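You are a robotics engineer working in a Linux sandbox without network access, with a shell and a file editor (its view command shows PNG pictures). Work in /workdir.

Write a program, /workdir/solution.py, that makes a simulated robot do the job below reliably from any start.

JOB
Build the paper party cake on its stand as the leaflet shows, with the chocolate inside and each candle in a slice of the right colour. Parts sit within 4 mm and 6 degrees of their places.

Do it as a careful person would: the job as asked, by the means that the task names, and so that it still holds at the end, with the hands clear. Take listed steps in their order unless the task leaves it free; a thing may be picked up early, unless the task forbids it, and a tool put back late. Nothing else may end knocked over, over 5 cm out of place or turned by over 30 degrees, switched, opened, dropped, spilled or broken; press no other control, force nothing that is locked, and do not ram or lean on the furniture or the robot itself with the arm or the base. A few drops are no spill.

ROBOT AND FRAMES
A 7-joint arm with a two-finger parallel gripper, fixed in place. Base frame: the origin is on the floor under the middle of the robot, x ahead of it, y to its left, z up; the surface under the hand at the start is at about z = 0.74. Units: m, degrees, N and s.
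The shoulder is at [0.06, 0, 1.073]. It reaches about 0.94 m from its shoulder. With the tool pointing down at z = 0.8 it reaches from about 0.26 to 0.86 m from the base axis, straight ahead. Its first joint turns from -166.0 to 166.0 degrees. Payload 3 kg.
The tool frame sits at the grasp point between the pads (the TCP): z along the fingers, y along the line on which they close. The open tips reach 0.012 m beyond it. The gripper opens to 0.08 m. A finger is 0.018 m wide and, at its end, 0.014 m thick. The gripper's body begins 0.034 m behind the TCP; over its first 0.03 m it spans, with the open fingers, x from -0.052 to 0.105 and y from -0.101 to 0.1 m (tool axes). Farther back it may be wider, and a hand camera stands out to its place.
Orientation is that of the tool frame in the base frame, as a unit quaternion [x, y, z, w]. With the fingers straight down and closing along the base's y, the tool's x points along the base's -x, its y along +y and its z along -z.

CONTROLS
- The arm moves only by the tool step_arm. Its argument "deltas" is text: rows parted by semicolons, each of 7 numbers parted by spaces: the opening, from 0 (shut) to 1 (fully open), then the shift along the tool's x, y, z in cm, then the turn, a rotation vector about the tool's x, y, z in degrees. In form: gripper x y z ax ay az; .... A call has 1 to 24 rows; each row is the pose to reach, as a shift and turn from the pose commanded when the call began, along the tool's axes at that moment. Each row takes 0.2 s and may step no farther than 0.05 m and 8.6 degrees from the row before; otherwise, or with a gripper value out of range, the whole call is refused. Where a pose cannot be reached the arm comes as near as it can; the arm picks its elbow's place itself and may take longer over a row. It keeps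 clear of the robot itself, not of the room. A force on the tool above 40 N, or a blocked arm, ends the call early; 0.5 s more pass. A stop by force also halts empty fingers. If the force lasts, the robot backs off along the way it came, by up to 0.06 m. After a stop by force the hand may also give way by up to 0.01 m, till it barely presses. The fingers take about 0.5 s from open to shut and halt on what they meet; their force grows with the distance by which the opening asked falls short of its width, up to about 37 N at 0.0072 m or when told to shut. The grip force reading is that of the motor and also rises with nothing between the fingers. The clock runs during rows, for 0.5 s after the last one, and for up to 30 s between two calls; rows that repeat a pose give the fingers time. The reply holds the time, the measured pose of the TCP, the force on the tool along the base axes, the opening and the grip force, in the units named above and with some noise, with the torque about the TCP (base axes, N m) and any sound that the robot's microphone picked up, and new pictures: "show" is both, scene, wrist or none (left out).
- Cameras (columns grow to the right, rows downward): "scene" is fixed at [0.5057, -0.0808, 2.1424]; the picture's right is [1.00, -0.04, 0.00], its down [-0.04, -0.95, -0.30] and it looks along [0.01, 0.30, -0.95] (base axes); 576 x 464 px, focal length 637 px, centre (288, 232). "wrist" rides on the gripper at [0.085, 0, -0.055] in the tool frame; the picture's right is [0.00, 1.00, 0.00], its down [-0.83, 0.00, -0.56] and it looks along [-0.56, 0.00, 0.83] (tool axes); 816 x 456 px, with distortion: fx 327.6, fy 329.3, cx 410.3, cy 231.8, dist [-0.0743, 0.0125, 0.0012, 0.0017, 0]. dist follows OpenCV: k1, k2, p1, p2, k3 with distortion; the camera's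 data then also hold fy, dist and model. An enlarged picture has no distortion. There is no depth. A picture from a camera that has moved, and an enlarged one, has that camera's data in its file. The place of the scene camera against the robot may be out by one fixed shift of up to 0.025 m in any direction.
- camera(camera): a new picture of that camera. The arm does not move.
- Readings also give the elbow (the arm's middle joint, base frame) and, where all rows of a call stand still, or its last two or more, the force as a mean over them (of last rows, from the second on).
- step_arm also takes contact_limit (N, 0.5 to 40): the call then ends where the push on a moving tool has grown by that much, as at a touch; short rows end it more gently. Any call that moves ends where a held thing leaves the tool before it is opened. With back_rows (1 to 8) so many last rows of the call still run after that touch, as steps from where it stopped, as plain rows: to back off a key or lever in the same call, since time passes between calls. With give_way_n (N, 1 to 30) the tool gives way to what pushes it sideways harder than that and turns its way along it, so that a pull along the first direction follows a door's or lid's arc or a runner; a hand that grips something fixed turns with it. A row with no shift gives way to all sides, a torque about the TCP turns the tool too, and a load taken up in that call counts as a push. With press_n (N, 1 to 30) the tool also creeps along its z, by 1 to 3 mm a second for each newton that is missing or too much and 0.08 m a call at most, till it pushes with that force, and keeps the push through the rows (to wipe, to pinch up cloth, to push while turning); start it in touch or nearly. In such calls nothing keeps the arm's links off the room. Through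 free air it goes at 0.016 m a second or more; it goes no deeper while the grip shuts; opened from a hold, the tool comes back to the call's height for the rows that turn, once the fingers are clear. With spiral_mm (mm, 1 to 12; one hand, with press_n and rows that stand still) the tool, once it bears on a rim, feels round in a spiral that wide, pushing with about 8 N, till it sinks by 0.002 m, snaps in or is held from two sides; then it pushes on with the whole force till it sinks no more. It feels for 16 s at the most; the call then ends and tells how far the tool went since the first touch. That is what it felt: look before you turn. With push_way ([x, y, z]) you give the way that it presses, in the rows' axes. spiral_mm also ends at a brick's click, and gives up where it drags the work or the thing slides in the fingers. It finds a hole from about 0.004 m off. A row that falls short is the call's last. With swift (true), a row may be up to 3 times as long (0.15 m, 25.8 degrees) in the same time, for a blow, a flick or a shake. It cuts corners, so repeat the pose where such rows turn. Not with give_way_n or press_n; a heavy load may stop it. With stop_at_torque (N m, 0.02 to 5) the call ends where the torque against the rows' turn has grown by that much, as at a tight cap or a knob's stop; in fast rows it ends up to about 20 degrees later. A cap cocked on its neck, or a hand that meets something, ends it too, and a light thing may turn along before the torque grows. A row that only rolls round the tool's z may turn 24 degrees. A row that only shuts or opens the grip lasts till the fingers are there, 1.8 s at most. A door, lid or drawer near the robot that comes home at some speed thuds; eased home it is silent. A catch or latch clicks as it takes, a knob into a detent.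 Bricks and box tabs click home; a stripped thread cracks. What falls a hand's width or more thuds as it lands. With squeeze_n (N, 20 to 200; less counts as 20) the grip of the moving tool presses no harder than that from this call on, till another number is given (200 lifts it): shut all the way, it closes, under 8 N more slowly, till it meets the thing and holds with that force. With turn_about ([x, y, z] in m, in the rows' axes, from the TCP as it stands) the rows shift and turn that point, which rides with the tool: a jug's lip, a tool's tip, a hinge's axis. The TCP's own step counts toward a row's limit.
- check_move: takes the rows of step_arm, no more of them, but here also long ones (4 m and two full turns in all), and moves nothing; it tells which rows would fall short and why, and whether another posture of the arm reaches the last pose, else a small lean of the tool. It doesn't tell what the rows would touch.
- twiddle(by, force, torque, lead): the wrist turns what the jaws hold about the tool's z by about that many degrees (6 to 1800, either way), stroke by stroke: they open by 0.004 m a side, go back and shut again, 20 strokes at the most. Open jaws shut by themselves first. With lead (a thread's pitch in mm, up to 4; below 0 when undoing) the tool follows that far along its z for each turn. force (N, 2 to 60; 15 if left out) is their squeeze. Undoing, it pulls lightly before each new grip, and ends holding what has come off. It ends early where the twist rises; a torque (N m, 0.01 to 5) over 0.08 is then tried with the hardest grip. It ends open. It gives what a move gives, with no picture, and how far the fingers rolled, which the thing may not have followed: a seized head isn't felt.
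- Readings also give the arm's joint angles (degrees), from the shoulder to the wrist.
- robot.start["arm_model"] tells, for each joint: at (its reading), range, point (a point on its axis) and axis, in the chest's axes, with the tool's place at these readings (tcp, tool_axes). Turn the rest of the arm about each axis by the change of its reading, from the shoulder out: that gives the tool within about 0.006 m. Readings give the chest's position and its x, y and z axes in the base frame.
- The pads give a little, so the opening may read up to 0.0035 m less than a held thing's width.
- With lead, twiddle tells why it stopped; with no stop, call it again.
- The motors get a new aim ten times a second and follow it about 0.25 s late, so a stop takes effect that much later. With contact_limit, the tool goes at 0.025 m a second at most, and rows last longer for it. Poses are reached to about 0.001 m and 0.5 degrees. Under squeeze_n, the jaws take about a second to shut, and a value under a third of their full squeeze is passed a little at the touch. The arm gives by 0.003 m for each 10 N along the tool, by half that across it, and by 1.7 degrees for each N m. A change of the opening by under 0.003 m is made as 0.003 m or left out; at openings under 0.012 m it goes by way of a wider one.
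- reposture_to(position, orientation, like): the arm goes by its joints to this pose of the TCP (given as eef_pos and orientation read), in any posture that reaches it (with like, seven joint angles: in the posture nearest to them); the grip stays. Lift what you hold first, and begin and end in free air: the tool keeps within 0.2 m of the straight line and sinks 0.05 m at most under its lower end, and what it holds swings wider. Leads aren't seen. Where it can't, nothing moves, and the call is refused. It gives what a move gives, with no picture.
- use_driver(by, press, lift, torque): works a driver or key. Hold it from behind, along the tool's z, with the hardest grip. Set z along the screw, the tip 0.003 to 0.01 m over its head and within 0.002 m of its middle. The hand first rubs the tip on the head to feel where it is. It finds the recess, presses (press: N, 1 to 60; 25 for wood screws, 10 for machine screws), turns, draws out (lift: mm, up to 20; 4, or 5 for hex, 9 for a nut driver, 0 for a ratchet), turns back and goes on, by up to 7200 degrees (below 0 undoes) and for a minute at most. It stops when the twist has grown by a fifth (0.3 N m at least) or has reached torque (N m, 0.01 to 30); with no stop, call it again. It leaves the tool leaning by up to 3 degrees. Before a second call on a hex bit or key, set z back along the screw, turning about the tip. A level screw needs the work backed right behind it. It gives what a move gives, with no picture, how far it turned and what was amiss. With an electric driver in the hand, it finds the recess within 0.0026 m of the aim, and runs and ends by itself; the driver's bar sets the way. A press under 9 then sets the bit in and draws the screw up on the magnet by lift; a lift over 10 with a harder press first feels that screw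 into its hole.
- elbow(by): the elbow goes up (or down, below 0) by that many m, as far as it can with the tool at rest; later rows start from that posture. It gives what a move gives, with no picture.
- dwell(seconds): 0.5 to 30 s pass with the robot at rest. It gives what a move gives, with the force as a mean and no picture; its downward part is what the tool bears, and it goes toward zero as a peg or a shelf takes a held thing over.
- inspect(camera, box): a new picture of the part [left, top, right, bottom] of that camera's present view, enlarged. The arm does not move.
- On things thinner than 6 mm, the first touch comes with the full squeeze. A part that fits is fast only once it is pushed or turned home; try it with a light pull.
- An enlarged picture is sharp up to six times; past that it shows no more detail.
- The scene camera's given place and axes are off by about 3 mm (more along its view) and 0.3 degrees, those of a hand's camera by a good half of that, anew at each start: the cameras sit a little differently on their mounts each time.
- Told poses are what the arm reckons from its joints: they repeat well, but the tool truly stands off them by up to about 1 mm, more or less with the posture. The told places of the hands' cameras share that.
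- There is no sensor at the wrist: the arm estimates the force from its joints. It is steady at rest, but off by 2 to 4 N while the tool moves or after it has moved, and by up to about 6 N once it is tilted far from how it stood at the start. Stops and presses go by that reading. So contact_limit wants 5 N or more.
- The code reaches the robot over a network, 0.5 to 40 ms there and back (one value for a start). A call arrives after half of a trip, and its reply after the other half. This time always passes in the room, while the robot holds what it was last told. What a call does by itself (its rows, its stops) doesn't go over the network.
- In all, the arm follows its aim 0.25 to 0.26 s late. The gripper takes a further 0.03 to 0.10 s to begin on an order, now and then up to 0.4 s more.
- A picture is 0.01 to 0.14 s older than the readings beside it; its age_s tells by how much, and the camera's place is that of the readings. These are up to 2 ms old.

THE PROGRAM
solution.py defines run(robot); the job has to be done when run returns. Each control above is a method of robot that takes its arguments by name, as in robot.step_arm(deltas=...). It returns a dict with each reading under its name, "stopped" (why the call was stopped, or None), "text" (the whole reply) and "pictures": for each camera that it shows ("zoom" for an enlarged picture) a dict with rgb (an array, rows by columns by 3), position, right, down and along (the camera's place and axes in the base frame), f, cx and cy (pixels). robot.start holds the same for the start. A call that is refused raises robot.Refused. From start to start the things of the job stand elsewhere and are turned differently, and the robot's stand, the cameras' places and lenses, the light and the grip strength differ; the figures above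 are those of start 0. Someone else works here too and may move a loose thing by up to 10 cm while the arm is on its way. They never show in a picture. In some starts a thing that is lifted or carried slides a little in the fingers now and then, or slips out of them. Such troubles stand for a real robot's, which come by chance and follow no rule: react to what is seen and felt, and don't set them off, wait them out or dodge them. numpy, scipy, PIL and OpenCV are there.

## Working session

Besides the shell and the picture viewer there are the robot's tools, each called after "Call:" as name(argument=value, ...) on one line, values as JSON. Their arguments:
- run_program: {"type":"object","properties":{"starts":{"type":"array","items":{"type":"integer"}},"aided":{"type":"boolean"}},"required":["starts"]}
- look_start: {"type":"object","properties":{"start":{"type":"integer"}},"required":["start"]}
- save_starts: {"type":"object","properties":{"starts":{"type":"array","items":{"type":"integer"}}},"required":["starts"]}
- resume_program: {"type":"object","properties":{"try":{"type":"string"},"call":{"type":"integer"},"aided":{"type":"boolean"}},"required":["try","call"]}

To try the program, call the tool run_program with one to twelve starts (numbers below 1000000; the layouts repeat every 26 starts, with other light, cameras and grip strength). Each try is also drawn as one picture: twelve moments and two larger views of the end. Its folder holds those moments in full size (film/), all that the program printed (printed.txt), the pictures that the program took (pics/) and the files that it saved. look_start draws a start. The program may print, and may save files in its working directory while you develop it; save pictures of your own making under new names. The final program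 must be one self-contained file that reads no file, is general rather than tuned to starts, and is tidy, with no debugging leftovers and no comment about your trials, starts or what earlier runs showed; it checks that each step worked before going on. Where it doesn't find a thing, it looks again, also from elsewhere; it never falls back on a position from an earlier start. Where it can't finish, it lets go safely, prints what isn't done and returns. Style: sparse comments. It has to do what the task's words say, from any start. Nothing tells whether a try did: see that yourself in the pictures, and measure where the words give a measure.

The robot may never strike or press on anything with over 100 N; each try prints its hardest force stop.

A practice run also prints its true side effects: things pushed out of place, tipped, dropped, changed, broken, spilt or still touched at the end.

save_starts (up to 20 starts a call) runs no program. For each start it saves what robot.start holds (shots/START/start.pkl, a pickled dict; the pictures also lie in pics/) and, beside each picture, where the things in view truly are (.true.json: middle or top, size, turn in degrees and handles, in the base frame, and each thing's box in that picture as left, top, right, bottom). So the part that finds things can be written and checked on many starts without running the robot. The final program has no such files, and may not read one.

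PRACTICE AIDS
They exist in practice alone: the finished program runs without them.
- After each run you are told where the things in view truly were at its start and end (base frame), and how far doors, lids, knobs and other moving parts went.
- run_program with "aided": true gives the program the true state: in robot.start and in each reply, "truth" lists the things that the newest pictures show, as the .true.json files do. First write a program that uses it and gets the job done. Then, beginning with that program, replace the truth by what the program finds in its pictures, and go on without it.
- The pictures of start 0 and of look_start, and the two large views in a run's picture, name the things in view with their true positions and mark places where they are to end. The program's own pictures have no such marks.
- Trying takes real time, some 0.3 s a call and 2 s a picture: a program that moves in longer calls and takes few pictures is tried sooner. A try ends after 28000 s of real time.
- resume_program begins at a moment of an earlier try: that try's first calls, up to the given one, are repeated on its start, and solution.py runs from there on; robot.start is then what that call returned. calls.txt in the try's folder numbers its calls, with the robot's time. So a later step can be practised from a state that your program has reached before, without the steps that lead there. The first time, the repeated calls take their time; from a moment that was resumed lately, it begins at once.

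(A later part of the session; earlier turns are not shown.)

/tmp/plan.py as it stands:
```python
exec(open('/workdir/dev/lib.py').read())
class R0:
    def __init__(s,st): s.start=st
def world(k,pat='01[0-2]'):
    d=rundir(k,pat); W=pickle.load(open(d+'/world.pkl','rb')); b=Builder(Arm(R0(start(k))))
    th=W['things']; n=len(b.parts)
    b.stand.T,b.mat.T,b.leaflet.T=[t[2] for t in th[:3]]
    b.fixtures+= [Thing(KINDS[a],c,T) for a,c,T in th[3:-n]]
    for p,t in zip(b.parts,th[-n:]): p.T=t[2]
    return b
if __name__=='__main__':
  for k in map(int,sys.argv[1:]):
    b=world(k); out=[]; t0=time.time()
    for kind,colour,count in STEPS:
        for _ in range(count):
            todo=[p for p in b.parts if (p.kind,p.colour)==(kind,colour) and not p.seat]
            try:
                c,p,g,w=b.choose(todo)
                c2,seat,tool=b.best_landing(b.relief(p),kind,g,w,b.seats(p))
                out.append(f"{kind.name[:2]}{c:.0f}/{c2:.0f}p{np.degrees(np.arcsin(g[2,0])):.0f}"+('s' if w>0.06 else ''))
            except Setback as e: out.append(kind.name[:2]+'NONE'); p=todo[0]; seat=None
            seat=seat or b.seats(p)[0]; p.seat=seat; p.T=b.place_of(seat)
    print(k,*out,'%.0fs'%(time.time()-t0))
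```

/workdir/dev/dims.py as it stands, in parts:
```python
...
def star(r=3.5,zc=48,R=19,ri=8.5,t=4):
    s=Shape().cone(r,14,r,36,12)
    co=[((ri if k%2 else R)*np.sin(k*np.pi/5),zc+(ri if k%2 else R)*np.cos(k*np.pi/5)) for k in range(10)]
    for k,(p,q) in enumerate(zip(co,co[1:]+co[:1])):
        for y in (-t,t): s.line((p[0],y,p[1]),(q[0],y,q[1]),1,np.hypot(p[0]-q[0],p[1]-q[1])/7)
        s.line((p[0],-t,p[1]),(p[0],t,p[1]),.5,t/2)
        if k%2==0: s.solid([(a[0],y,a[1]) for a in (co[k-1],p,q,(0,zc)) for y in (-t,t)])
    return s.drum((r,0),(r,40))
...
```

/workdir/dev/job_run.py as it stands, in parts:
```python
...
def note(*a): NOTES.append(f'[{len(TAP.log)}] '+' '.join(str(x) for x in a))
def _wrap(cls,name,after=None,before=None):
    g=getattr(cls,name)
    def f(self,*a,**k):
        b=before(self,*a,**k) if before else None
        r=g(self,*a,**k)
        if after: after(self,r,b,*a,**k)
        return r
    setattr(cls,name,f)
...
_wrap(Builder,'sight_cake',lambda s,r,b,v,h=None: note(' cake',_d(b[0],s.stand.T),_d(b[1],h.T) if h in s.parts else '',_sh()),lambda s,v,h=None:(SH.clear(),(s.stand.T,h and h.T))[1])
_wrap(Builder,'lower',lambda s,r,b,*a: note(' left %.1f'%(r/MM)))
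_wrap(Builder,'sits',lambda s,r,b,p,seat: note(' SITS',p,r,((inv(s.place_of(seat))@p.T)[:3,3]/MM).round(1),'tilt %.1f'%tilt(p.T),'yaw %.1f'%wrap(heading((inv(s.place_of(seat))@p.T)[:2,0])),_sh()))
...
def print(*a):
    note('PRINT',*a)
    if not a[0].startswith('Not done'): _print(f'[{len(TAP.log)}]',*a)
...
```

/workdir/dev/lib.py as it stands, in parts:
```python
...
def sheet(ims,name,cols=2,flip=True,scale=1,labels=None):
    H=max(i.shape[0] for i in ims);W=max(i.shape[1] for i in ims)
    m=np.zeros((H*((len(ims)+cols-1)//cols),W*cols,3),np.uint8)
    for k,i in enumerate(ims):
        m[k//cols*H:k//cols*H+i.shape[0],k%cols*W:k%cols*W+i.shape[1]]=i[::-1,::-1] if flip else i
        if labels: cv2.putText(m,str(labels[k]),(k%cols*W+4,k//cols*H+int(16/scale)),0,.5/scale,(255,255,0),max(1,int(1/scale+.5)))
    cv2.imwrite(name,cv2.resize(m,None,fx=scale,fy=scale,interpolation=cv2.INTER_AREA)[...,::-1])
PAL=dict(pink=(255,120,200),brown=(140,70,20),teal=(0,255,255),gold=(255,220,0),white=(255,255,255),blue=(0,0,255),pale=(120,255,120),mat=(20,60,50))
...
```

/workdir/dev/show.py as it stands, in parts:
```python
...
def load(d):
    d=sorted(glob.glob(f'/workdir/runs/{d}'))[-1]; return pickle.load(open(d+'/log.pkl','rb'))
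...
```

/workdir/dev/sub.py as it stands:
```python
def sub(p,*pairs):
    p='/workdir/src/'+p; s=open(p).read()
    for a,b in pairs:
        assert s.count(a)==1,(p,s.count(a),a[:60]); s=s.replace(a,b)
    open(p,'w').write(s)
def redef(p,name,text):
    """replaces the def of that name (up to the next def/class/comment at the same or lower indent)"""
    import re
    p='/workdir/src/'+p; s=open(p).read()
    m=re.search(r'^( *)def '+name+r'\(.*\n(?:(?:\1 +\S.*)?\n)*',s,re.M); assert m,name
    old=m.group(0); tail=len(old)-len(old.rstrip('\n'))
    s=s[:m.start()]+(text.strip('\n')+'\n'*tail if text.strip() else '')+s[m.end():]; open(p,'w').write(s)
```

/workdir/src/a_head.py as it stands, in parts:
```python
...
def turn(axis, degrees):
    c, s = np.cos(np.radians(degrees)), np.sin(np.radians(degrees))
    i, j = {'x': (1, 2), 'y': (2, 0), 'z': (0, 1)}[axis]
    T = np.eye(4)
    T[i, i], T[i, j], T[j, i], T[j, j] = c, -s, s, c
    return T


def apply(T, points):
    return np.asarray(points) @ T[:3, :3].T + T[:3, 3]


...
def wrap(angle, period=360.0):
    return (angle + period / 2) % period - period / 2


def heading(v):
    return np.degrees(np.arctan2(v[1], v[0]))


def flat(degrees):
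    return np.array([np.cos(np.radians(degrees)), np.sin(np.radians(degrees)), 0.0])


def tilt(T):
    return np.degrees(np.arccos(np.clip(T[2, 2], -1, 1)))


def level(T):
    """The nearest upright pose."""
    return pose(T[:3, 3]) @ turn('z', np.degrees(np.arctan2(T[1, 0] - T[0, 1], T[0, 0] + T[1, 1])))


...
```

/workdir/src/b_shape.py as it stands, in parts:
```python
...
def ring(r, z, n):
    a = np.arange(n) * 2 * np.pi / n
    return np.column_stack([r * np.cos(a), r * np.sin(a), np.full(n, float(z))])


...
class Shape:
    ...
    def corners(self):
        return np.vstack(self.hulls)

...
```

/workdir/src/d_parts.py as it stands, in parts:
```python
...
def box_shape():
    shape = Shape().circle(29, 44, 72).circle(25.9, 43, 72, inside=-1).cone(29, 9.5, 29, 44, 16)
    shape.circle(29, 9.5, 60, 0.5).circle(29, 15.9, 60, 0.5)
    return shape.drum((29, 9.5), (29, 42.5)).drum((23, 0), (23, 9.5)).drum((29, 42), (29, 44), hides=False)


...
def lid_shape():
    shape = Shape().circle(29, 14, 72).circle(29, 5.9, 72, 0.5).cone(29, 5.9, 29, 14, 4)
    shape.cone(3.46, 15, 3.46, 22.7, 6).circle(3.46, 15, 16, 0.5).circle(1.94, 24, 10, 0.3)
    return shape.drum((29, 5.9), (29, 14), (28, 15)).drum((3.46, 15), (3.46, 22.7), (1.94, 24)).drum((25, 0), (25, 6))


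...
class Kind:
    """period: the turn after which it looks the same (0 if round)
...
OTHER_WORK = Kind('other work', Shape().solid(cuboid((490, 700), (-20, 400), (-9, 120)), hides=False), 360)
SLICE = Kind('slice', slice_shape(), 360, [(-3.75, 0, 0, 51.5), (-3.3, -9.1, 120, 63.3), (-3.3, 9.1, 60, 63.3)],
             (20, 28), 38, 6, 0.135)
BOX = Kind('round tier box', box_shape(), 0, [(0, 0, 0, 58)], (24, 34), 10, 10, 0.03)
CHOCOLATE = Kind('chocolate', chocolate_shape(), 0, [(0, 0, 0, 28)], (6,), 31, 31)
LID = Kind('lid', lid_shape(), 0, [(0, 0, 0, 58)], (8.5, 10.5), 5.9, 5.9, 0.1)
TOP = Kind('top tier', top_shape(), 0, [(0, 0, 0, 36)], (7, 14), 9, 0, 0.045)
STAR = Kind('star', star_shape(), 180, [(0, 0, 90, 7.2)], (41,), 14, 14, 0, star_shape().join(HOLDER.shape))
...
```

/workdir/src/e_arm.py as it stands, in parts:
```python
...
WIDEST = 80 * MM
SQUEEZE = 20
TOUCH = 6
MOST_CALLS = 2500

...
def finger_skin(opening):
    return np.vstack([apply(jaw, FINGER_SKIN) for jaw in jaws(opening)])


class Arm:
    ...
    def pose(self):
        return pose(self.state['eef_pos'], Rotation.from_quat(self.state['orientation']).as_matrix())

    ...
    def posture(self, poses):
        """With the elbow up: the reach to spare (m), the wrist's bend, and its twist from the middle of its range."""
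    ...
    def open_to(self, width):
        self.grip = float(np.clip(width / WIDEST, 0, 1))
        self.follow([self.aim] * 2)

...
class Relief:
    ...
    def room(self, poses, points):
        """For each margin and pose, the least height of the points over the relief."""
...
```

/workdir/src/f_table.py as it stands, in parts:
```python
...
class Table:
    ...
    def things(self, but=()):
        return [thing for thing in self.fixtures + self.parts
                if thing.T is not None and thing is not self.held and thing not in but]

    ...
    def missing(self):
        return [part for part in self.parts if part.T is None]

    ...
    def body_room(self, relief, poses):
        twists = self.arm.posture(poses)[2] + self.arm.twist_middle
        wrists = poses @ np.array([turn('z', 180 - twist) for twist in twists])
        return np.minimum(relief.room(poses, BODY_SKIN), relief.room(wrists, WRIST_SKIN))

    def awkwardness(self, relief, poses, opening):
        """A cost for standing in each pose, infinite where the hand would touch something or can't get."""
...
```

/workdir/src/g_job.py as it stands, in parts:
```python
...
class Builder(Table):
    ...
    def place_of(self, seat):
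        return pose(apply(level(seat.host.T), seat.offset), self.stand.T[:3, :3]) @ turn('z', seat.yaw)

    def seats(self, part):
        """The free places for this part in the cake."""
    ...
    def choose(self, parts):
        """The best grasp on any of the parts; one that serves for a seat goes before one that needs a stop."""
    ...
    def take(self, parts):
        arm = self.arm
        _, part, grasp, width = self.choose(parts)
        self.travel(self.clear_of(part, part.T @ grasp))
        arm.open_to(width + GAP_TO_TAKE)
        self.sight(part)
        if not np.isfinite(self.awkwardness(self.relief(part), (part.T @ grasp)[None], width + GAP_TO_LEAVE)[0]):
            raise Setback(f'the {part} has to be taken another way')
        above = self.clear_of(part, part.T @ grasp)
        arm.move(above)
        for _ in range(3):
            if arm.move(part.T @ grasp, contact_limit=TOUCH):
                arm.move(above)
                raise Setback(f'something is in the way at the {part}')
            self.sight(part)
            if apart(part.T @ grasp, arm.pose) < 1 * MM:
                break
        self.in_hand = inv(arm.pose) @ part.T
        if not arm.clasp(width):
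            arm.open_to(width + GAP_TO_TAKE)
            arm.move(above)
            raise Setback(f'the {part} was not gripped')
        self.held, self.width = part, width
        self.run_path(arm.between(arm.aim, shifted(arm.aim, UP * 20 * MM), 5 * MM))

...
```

```bash
cd /workdir; cat > /tmp/e2.py <<'EOF'
exec(open('/workdir/dev/sub.py').read())
redef('e_arm.py','clasp','''
    def pinch(self, width):
        """Grips a paper part lightly. The jaws crush what stands a millimetre in their way, so the touch is
        left to their shortest stroke, which runs a little past the opening asked."""
        start = width + 1.8 * MM
        for _ in range(5):
            self.open_to(start + 4 * MM)
            self.open_to(start)
            start = min(start, self.opening - 0.3 * MM) - 0.4 * MM
            self.open_to(self.opening - 2.2 * MM)
            if self.state['grip_force'] > LIGHT_GRIP:
                return True
        return False

    def clasp(self, width):
        """Grips a firm part with the least steady squeeze."""
        self.open_to(0)
        return width - 4 * MM < self.opening < width + 2 * MM
''')
sub('e_arm.py',("SQUEEZE = 20\n","SQUEEZE = 20\nLIGHT_GRIP = 3.2\n"))
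sub('g_job.py',("if not arm.clasp(width):","if not (arm.pinch if part.kind.give else arm.clasp)(width):"))
sub('d_parts.py',("(-3.3, -9.1, 120, 63.3), (-3.3, 9.1, 60, 63.3)","(-3.3, -9.1, 120, 63), (-3.3, 9.1, 60, 63)"),("(-3.75, 0, 0, 51.5)","(-3.75, 0, 0, 51.3)"),
 ("BOX = Kind('round tier box', box_shape(), 0, [(0, 0, 0, 58)]","BOX = Kind('round tier box', box_shape(), 0, [(0, 0, 0, 57.7)]"),
 ("LID = Kind('lid', lid_shape(), 0, [(0, 0, 0, 58)]","LID = Kind('lid', lid_shape(), 0, [(0, 0, 0, 57.4)]"),
 ("[(0, 0, 0, 36)]","[(0, 0, 0, 35.7)]"))
s=open('/workdir/dev/job_run.py').read()
s=s.replace("_wrap(Builder,'lower'","_wrap(Arm,'pinch',lambda s,r,b,*w: note(' pinch',r,'tries',(s.calls-b)//3,'%.1f/%.1fN'%(s.opening/MM,s.state['grip_force'])),lambda s,*w:s.calls)\n_wrap(Builder,'lower'")
open('/workdir/dev/job_run.py','w').write(s)
EOF
python3 /tmp/e2.py; ./build.sh dev/job_run.py; sed -i "s/01\[0-2\]/0[12][0-2]/" /tmp/plan.py dev/lib.py; sed -i "s/def rundir(k,pat='0\[12\]\[0-2\]'): return sorted(glob.glob(f'\/workdir\/runs\/{pat}_start{k}'))\[-1\]/def rundir(k,pat='*'): return os.path.dirname(sorted(glob.glob(f'\/workdir\/runs\/*_start{k}\/world.pkl'))[-1])/" dev/lib.py; tail -1 dev/lib.py; export OMP_NUM_THREADS=1; python3 /tmp/plan.py 0 1 2 3 4 5 6 7 8 9 10 11 12 13 14 15 16 18 19 20
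```

```text
1384 solution.py
def rundir(k,pat='*'): return os.path.dirname(sorted(glob.glob(f'/workdir/runs/*_start{k}/world.pkl'))[-1])
0 sl0/0p0 sl0/0p10 sl1/1p10 sl1/1p10 sl3/1p10 sl4/1p0 ro1/0p20 ch5/0p-40 li1/0p10 to0/0p10 st0/0p0 ca4/4p10 ca5/4p10 ca6/5p-10 ca3/1p-20 ca4/0p-30 ca4/0p40 4s
1 sl0/0p0 sl1/0p10 sl6/0p20s sl2/1p10 sl4/1p0 sl4/2p0 ro1/0p20 ch6/0p20 li0/0p0 to0/0p10 st0/0p0 ca5/4p10 ca5/4p10 ca6/5p-10 ca3/1p-20 ca4/0p-30 ca4/0p40 3s
2 sl0/0p0 sl1/0p20 sl2/1p20 sl2/1p10 sl3/1p10 sl3/1p0 ro0/0p10 ch3/0p20 li1/0p20 to0/0p0 st1/0p0 ca5/4p10 ca4/2p-20 ca5/4p10 ca4/0p-30 ca4/2p-20 ca5/5p10 4s
3 sl0/0p0 sl1/0p10 sl3/0p20 sl1/1p0 sl3/1p10 sl3/1p10 ro2/0p-10 ch0/0p0 li0/0p10 to0/0p10 st0/0p0 ca4/4p10 ca5/4p10 ca6/5p-10 ca3/1p-20 ca4/0p-30 ca4/0p40 4s
4 sl0/0p0 sl1/0p10 sl11/3p-30s sl1/1p0 sl3/1p0 sl34/infp10s ro1/0p10 ch3/0p0 li0/0p10 to4/0p-20 st0/0p0 ca4/4p10 ca5/5p10 ca6/5p-10 ca3/1p-20 ca4/0p-30 ca4/0p40 3s
5 sl0/0p0 sl0/0p0 sl1/0p0 sl1/1p0 sl2/1p10 slNONE ro0/0p10 chNONE li1/0p10 to0/0p0 st0/0p0 ca4/4p10 ca5/2p-20 ca5/5p10 ca4/0p-30 ca5/4p10 ca7/6p-10 3s
6 sl1/0p0 sl1/0p20 sl2/0p20 sl2/1p10 sl2/1p10 sl3/1p0 ro1/0p0 ch4/0p30 li0/0p10 to0/0p0 st1/0p0 ca5/4p10 ca5/2p-20 ca5/4p10 ca4/2p-20 ca4/0p-30 ca5/5p10 4s
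7 sl1/0p10 sl1/0p0 sl2/0p30 sl2/1p0 sl2/1p10 sl3/1p10 ro1/0p20 ch1/0p10 li0/0p0 to0/0p10 st0/0p0 ca4/2p-20 ca5/4p10 ca5/4p10 ca4/1p-20 ca4/0p-30 ca5/0p40 4s
8 sl0/0p0 sl1/0p10 sl1/0p0 sl1/1p0 sl1/1p0 sl6/1p0 ro0/0p10 ch2/0p20 li0/0p0 to2/0p10 st0/0p0 ca4/4p10 ca5/4p10 ca6/5p-10 ca3/1p-20 ca4/0p-30 ca4/0p40 4s
9 sl0/0p0 sl2/0p20 sl4/0p-10s sl2/1p10 sl3/1p10 sl5/1p0 ro1/0p10 ch0/0p0 li0/0p10 to0/0p0 st0/0p0 ca4/4p10 ca5/4p10 ca6/5p-10 ca3/1p-20 ca4/0p-30 ca4/0p40 4s
10 sl0/0p0 sl1/0p20 sl2/0p30 sl1/1p10 sl3/1p0 sl4/1p10 ro1/0p-10 ch1/0p10 li0/0p10 to0/0p0 st0/0p0 ca5/4p10 ca4/2p-20 ca5/4p10 ca4/1p-20 ca4/0p-30 ca5/0p40 4s
11 sl0/0p0 sl1/0p10 sl2/0p20 sl1/1p0 sl2/1p10 sl7/5p20 ro0/0p10 chNONE li0/0p10 to11/0p40 st1/0p10 ca5/4p10 ca4/2p-20 ca5/4p10 ca4/0p-30 ca5/4p10 ca5/3p-20 4s
12 sl0/0p0 sl1/0p20 sl9/2p-30s sl1/1p10 sl2/1p10 sl4/1p0 ro0/0p0 ch4/0p10 li0/0p0 to0/0p10 st0/0p0 ca5/4p10 ca5/4p10 ca6/5p-10 ca3/1p-20 ca4/0p-30 ca4/0p40 4s
13 sl0/0p0 sl1/1p10 sl5/0p10s sl1/1p10 sl2/2p0 sl4/1p0 ro1/0p10 ch6/0p10 li0/0p0 to0/0p10 st0/0p0 ca5/4p10 ca5/4p10 ca6/5p-10 ca3/1p-20 ca4/0p-30 ca4/0p40 4s
14 sl0/0p0 sl1/1p10 sl7/2p30 sl1/1p10 sl2/2p0 sl4/1p0 ro1/0p10 ch4/0p10 li4/0p40 to0/0p0 st0/0p0 ca5/4p10 ca5/4p10 ca7/5p-10 ca4/0p-30 ca4/4p10 ca6/5p-10 4s
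15 sl0/0p0 sl0/0p0 sl1/0p10 sl2/1p10 sl3/1p0 sl36/infp-20s ro0/0p0 chNONE li0/0p10 to0/0p0 st0/0p0 ca5/4p10 ca5/2p-20 ca5/4p10 ca4/0p-30 ca4/2p-20 ca5/4p10 4s
16 sl0/0p0 sl1/0p10 sl1/0p20 sl1/1p0 sl2/2p0 sl4/2p0 ro0/0p10 chNONE li0/0p10 to1/0p-10 st1/0p10 ca5/4p10 ca4/2p-20 ca5/4p10 ca4/0p-30 ca5/4p10 ca5/3p-20 4s
18 sl0/0p0 sl0/0p0 sl1/0p10 sl1/1p0 sl1/1p0 sl4/3p0 ro1/0p10 ch2/0p20 li0/0p10 to0/0p0 st0/0p0 ca4/4p10 ca5/5p10 ca6/5p-10 ca3/1p-20 ca4/0p-30 ca4/0p40 4s
19 sl0/0p0 sl0/0p0 sl1/0p10 sl1/1p0 sl2/1p10 slNONE ro0/0p10 ch8/0p30 li0/0p0 to4/0p-20 st0/0p0 ca5/4p10 ca4/2p-20 ca5/4p10 ca4/0p-30 ca5/4p10 ca8/7p-10 3s
20 sl0/0p0 sl0/0p0 sl3/0p-20 sl1/1p0 sl2/1p10 sl4/3p0 ro0/0p10 ch1/0p20 li0/0p10 to0/0p0 st0/0p0 ca4/4p10 ca5/5p10 ca6/5p-10 ca3/1p-20 ca4/0p-30 ca4/0p40 4s
```

```bash
cd /workdir; export OMP_NUM_THREADS=1; cat > /tmp/map.py <<'EOF'
exec(open('/tmp/plan.py').read().split("if __name__")[0])
def mapim(b,S=0.8):
    im=np.full((int(620*S),int(1000*S),3),200,np.uint8)
    F=inv(b.mat.T)
    def px(P): q=apply(F,P); return np.column_stack([(q[:,0]/MM+500)*S,(380-q[:,1]/MM)*S]).astype(np.int32)
    for t in sorted(b.things(),key=lambda t:t.corners[:,2].max() if t.kind is not LEAFLET else 0.755):
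        col=PAL.get(t.colour,(120,150,140) if t.kind is MAT else (90,90,90))
        for h in t.hulls: cv2.fillConvexPoly(im,cv2.convexHull(px(h)),col)
    for r in (0.8,0.85,0.9,0.95): cv2.polylines(im,[px(ring(r,0.75,200)+(0.06,0,0))],True,(255,0,0))
    return im
if __name__=='__main__':
    ks=list(map(int,sys.argv[1:])); ims=[]
    for k in ks:
        b=world(k); ims.append(mapim(b))
        print(k,'shoulder',b.arm.shoulder,[ (str(p),round(norm((p.T[:3,3]-b.arm.shoulder)[:2]),3),round(tilt(p.T))) for p in b.parts if norm((p.T[:3,3]-b.arm.shoulder)[:2])>0.76],b.missing())
    sheet(ims,'/tmp/a.png',cols=2,flip=False,labels=ks,scale=0.9)
EOF
python3 /tmp/map.py 5 11 15 16 19 4
```

```text
5 shoulder [0.06  0.    1.073] [('pink slice', np.float64(0.778), 1), ('brown slice', np.float64(0.86), 15), ('gold chocolate', np.float64(0.8), 1), ('white lid', np.float64(0.768), 14), ('gold star', np.float64(0.76), 0), ('blue candle', np.float64(0.773), 1), ('yellow candle', np.float64(0.782), 1)] []
11 shoulder [0.06  0.    1.073] [('brown slice', np.float64(0.793), 11), ('gold chocolate', np.float64(0.845), 1), ('pink top tier', np.float64(0.88), 0), ('gold star', np.float64(0.791), 0), ('blue candle', np.float64(0.766), 0), ('yellow candle', np.float64(0.784), 1), ('yellow candle', np.float64(0.805), 1)] []
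15 shoulder [0.06  0.    1.073] [('brown slice', np.float64(0.794), 11), ('gold chocolate', np.float64(0.791), 0), ('gold star', np.float64(0.763), 0), ('yellow candle', np.float64(0.765), 1), ('yellow candle', np.float64(0.783), 1)] []
16 shoulder [0.06  0.    1.073] [('gold chocolate', np.float64(0.844), 0), ('pink top tier', np.float64(0.8), 0), ('gold star', np.float64(0.789), 0), ('blue candle', np.float64(0.765), 0), ('yellow candle', np.float64(0.783), 0), ('yellow candle', np.float64(0.803), 0)] []
19 shoulder [0.06  0.    1.073] [('pink slice', np.float64(0.77), 1), ('brown slice', np.float64(0.876), 11), ('gold chocolate', np.float64(0.865), 1), ('pink top tier', np.float64(0.849), 0), ('gold star', np.float64(0.781), 0), ('blue candle', np.float64(0.783), 1), ('yellow candle', np.float64(0.795), 1), ('yellow candle', np.float64(0.809), 1)] []
4 shoulder [0.06  0.    1.073] [('pink slice', np.float64(0.847), 17), ('brown slice', np.float64(0.8), 0), ('gold chocolate', np.float64(0.773), 1), ('pink top tier', np.float64(0.777), 0)] []
```

View /tmp/a.png

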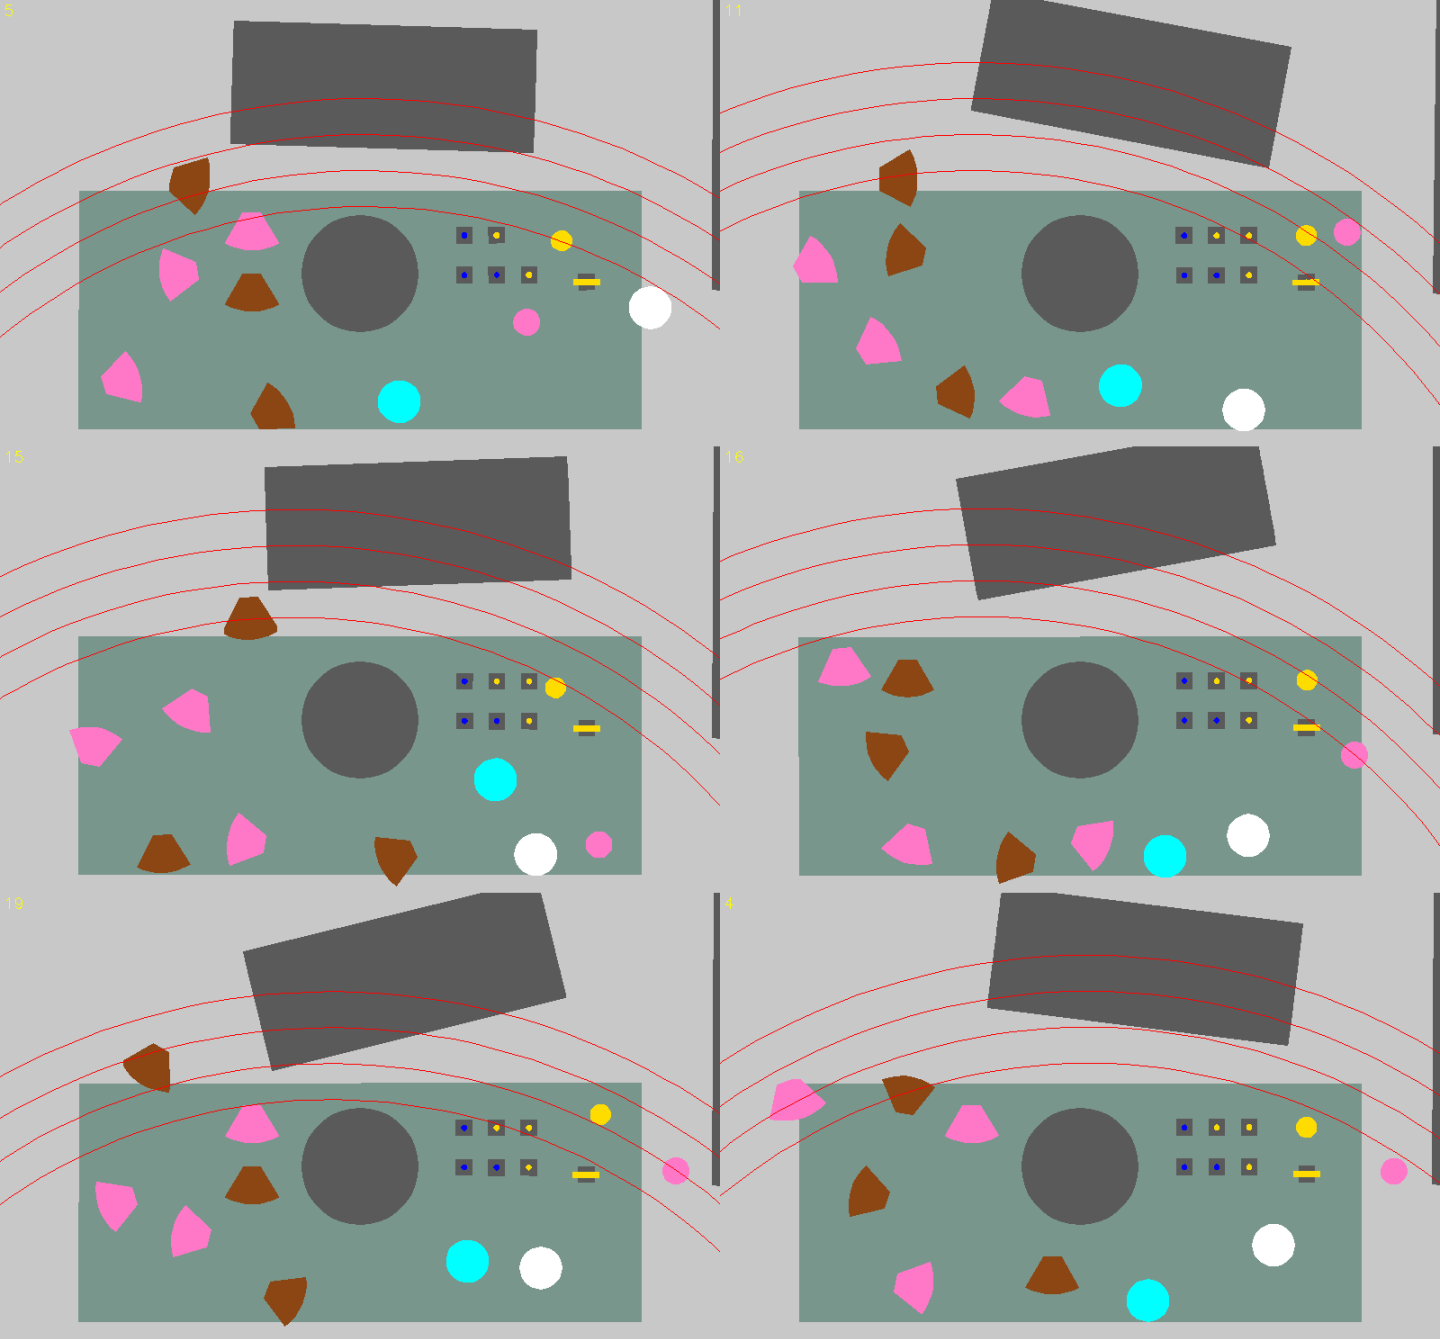

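```bash
cd /workdir; export OMP_NUM_THREADS=1; cat > /tmp/t23.py <<'EOF'
exec(open('/tmp/plan.py').read().split("if __name__")[0])
b=world(5)
print([(str(p),apply(inv(b.mat.T),p.T[:3,3]).round(3)) for p in b.parts if p.kind.housed])
for k in (5,11,15,16,19,0,1,13):
    b=world(k); part=[p for p in b.parts if p.kind is CHOCOLATE][0]
    for p in b.parts:
        if p.kind in (SLICE,BOX): p.T=b.place_of(b.seats(p)[0]); p.seat=b.seats(p)[0]
    relief=b.relief(part); print(k,'choc at',(apply(inv(b.mat.T),part.T[:3,3])/MM).round())
    for roll in (0,10,-10,20,-20):
        out=[]
        for pitch in range(-60,71,10):
            h=6+np.abs(flat(pitch)[:2])@(12,9)
            g=pose((0,0,h*MM))@DOWN@turn('x',roll)@turn('y',pitch)
            poses=level(part.T)@np.array([turn('z',a) for a in range(0,360,3)])@g
            c=b.awkwardness(relief,poses,0.036)
            if np.isfinite(c).any(): out.append(f'p{pitch}:{np.isfinite(c).sum()}({c.min():.0f})')
        print('   roll',roll,*out)
EOF
python3 /tmp/t23.py; python3 - <<'EOF'
import json
for t in json.load(open('/workdir/shots/5/pics/000_scene.true.json'))['things']: print(t.get('name'),t.get('middle'),t.get('size'))
EOF
```

```text
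[('gold star', array([ 0.315, -0.012,  0.   ])), ('blue candle', array([0.145, 0.053, 0.   ])), ('blue candle', array([ 0.19 , -0.002,  0.   ])), ('blue candle', array([ 0.145, -0.002,  0.   ])), ('yellow candle', array([0.19 , 0.053, 0.   ])), ('yellow candle', array([ 0.235, -0.002,  0.   ])), ('yellow candle', array([ 0.235, -0.002,  0.   ]))]
5 choc at [280.  46.  -1.]
   roll 0 p10:3(5) p20:1(6)
   roll 10
   roll -10
   roll 20
   roll -20
11 choc at [314.  53.  -0.]
   roll 0
   roll 10
   roll -10
   roll 20
   roll -20
15 choc at [272.  45.  -0.]
   roll 0 p0:1(6)
   roll 10
   roll -10
   roll 20
   roll -20
16 choc at [315.  55.   0.]
   roll 0
   roll 10
   roll -10
   roll 20
   roll -20
19 choc at [334.  72.  -3.]
   roll 0 p30:3(6)
   roll 10
   roll -10
   roll 20
   roll -20
0 choc at [398.  86.  -5.]
   roll 0 p-20:14(0) p-10:7(2) p10:2(5) p20:20(0) p30:21(0) p40:9(1)
   roll 10 p20:7(4) p30:10(2) p40:2(4)
   roll -10 p-20:13(1) p-10:10(1) p40:3(6)
   roll 20
   roll -20
1 choc at [273.  57.  -1.]
   roll 0 p-20:1(4) p0:1(3) p10:2(3) p20:2(4)
   roll 10
   roll -10
   roll 20
   roll -20
13 choc at [268.  52.  -1.]
   roll 0 p10:3(3) p20:3(3)
   roll 10
   roll -10
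   roll 20
   roll -20
cake slice box None [0.073, 0.052, 0.038]
paper candle None [0.007, 0.007, 0.066]
cake slice box None [0.073, 0.052, 0.038]
paper candle None [0.007, 0.007, 0.066]
cake slice box None [0.073, 0.052, 0.038]
paper candle None [0.007, 0.007, 0.066]
cake slice box None [0.073, 0.052, 0.038]
paper candle None [0.007, 0.007, 0.066]
cake slice box None [0.073, 0.052, 0.038]
paper candle None [0.007, 0.007, 0.066]
cake slice box None [0.073, 0.052, 0.038]
paper candle None [0.007, 0.007, 0.066]
round tier box None [0.058, 0.058, 0.044]
foil-wrapped chocolate None [0.028, 0.028, 0.019]
round tier lid None [0.058, 0.058, 0.024]
small top tier None [0.036, 0.036, 0.024]
```

```bash
cd /workdir; export OMP_NUM_THREADS=1; cat > /tmp/t24.py <<'EOF'
exec(open('/tmp/plan.py').read().split("if __name__")[0])
for k in (5,11,15,16,19,1,13,14,12):
    b=world(k); part=[p for p in b.parts if p.kind is CHOCOLATE][0]; star=[p for p in b.parts if p.kind is STAR][0]
    for p in b.parts:
        if p.kind in (SLICE,BOX): p.T=b.place_of(b.seats(p)[0]); p.seat=b.seats(p)[0]
    star.T=None
    try: c,p,g,w=b.choose([part]); print(k,'without star %.1f'%c,end=' | ')
    except Setback: print(k,'NONE',end=' | ')
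print()
for k in (5,19,15,4):
    b=world(k); part=max([p for p in b.parts if p.kind is SLICE and p.colour=='brown'],key=lambda p:norm(p.T[:2,3]))
    relief=b.relief(*[p for p in b.parts if p.kind is SLICE]); print(k,(apply(inv(b.mat.T),part.T[:3,3])/MM).round(),'radial in part frame',wrap(heading(inv(part.T[:3,:3])@((part.T[:3,3]-b.arm.shoulder)*(1,1,0)))).round())
    for n,(x,y,across,width) in enumerate(SLICE.grips):
      for flip in (0,180):
       for roll in (0,10,-10):
        out=[]
        for pitch in range(-80,81,10):
            h=20+np.abs(flat(pitch)[:2])@(12,9)
            P=(part.T@pose(np.array([x,y,h])*MM)@turn('z',across-90+flip)@DOWN@turn('x',roll)@turn('y',pitch))[None]
            sp,be,tw=b.arm.posture(P)
            if sp[0]>0.004:
                why=('b' if be[0]<=12 else '')+('t' if b.arm.twist_span-abs(tw[0])<=16 else '')+('F' if relief.room(P,finger_skin(width*MM+.01))[0,0]<.8*MM else '')+('B' if b.body_room(relief,P)[1,0]<3*MM else '')
                out.append(f'{pitch}{why or "=OK"}')
        if out and (roll==0 or any('OK' in o for o in out)): print('   grip',n,flip,'roll',roll,*out)
print(b.arm.twist_middle,b.arm.twist_span,start(0)['arm_model']['range'])
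EOF
python3 /tmp/t24.py
```

```text
5 without star 1.6 | 11 without star 3.3 | 15 without star 5.1 | 16 without star 3.5 | 19 without star 4.7 | 1 without star 1.4 | 13 without star 1.7 | 14 without star 2.3 | 12 without star 0.7 | 
5 [-232.  119.   -1.] radial in part frame 121.0
   grip 0 0 roll 0 50=OK 60=OK 70=OK 80B
   grip 0 0 roll 10 50=OK 60=OK 70=OK 80B
   grip 0 0 roll -10 60=OK 70=OK 80B
   grip 0 180 roll 0 -80tB -70tB -60B -50=OK
   grip 0 180 roll -10 -80tB -70tB -60B -50=OK
   grip 2 0 roll 0 80B
   grip 2 0 roll -10 60=OK 80B
   grip 2 180 roll 0 -80B
19 [-290.  132.   -4.] radial in part frame -133.0
15 [-153.  134.   -3.] radial in part frame -178.0
   grip 1 0 roll 0 20tB 30t 40t 50=OK 60=OK 70B 80B
   grip 1 0 roll 10 30tB 40tB 50=OK 60=OK 70B 80B
   grip 1 0 roll -10 10t 20t 30t 40t 50=OK 60=OK 70B 80B
   grip 1 180 roll 0 -80B -70B -60B -50B -40B -30=OK -20B
   grip 1 180 roll 10 -80B -70B -60B -50B -40=OK -30=OK -20=OK -10=OK
   grip 2 0 roll 0 20B 30=OK 40=OK 50=OK 60=OK 70B 80B
   grip 2 0 roll 10 10B 20B 30=OK 40=OK 50=OK 60=OK 70B 80B
   grip 2 0 roll -10 30=OK 40=OK 50=OK 60=OK 70B 80B
   grip 2 180 roll 0 -80tB -70tB -60tB -50B -40=OK -30=OK -20=OK
   grip 2 180 roll 10 -80tB -70tB -60B -50B -40=OK -30=OK
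   grip 2 180 roll -10 -80tB -70tB -60tB -50tB -40=OK -30=OK -20=OK -10=OK
4 [-240.  103.   -0.] radial in part frame 27.0
   grip 0 0 roll 0 0t 10t 20=OK 30=OK 40=OK 50=OK 60=OK 70B 80B
   grip 0 0 roll 10 30=OK 40=OK 50=OK 60=OK 70B 80B
   grip 0 0 roll -10 -10t 0t 10t 20=OK 30=OK 40=OK 50=OK 60=OK 70B 80B
   grip 0 180 roll 0 -80B -70B -60B -50B -40B -30=OK -20=OK -10=OK 0=OK
   grip 0 180 roll 10 -80B -70B -60B -50B -40B -30=OK -20=OK -10=OK 0=OK 10=OK
   grip 0 180 roll -10 -80B -70B -60B -50B -40B -30=OK
   grip 1 0 roll 0 -80B -70B -60B -50bB -30b -20=OK -10=OK 0=OK
   grip 1 0 roll 10 -80B -70B -60tB -50btB -40tB -30b -20=OK -10=OK 0=OK
   grip 1 0 roll -10 -80B -70B -60B -50bB -40B -30=OK -20=OK -10=OK 0=OK
   grip 1 180 roll 0 0=OK 10=OK 20=OK 30bt 50b 60=OK 70B 80B
   grip 1 180 roll 10 0=OK 10t 20t 30t 40=OK 50b 60=OK 70B 80B
   grip 1 180 roll -10 0=OK 10=OK 20=OK 30b 40=OK 50b 60=OK 70B 80B
   grip 2 0 roll 0 -80tB -70tB -60tB -50tB -40B -30=OK -20=OK -10=OK
   grip 2 0 roll 10 -80tB -70tB -60tB -50B -40B -30=OK -20=OK
   grip 2 0 roll -10 -80tB -70tB -60tB -50tB -40tB -30=OK -20=OK -10=OK 0=OK 10=OK
   grip 2 180 roll 0 10=OK 20=OK 30=OK 40=OK 50=OK 60=OK 70B 80B
   grip 2 180 roll 10 -10=OK 0=OK 10=OK 20=OK 30=OK 40=OK 50=OK 60=OK 70B 80B
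   grip 2 180 roll -10 20=OK 30=OK 40=OK 50=OK 60=OK 70B 80B
-45.0 164.0 [[-164.0, 164.0], [-99.0, 99.0], [-164.0, 164.0], [6.0, 174.0], [-164.0, 164.0], [-33.0, 179.0], [-209.0, 119.0]]
```

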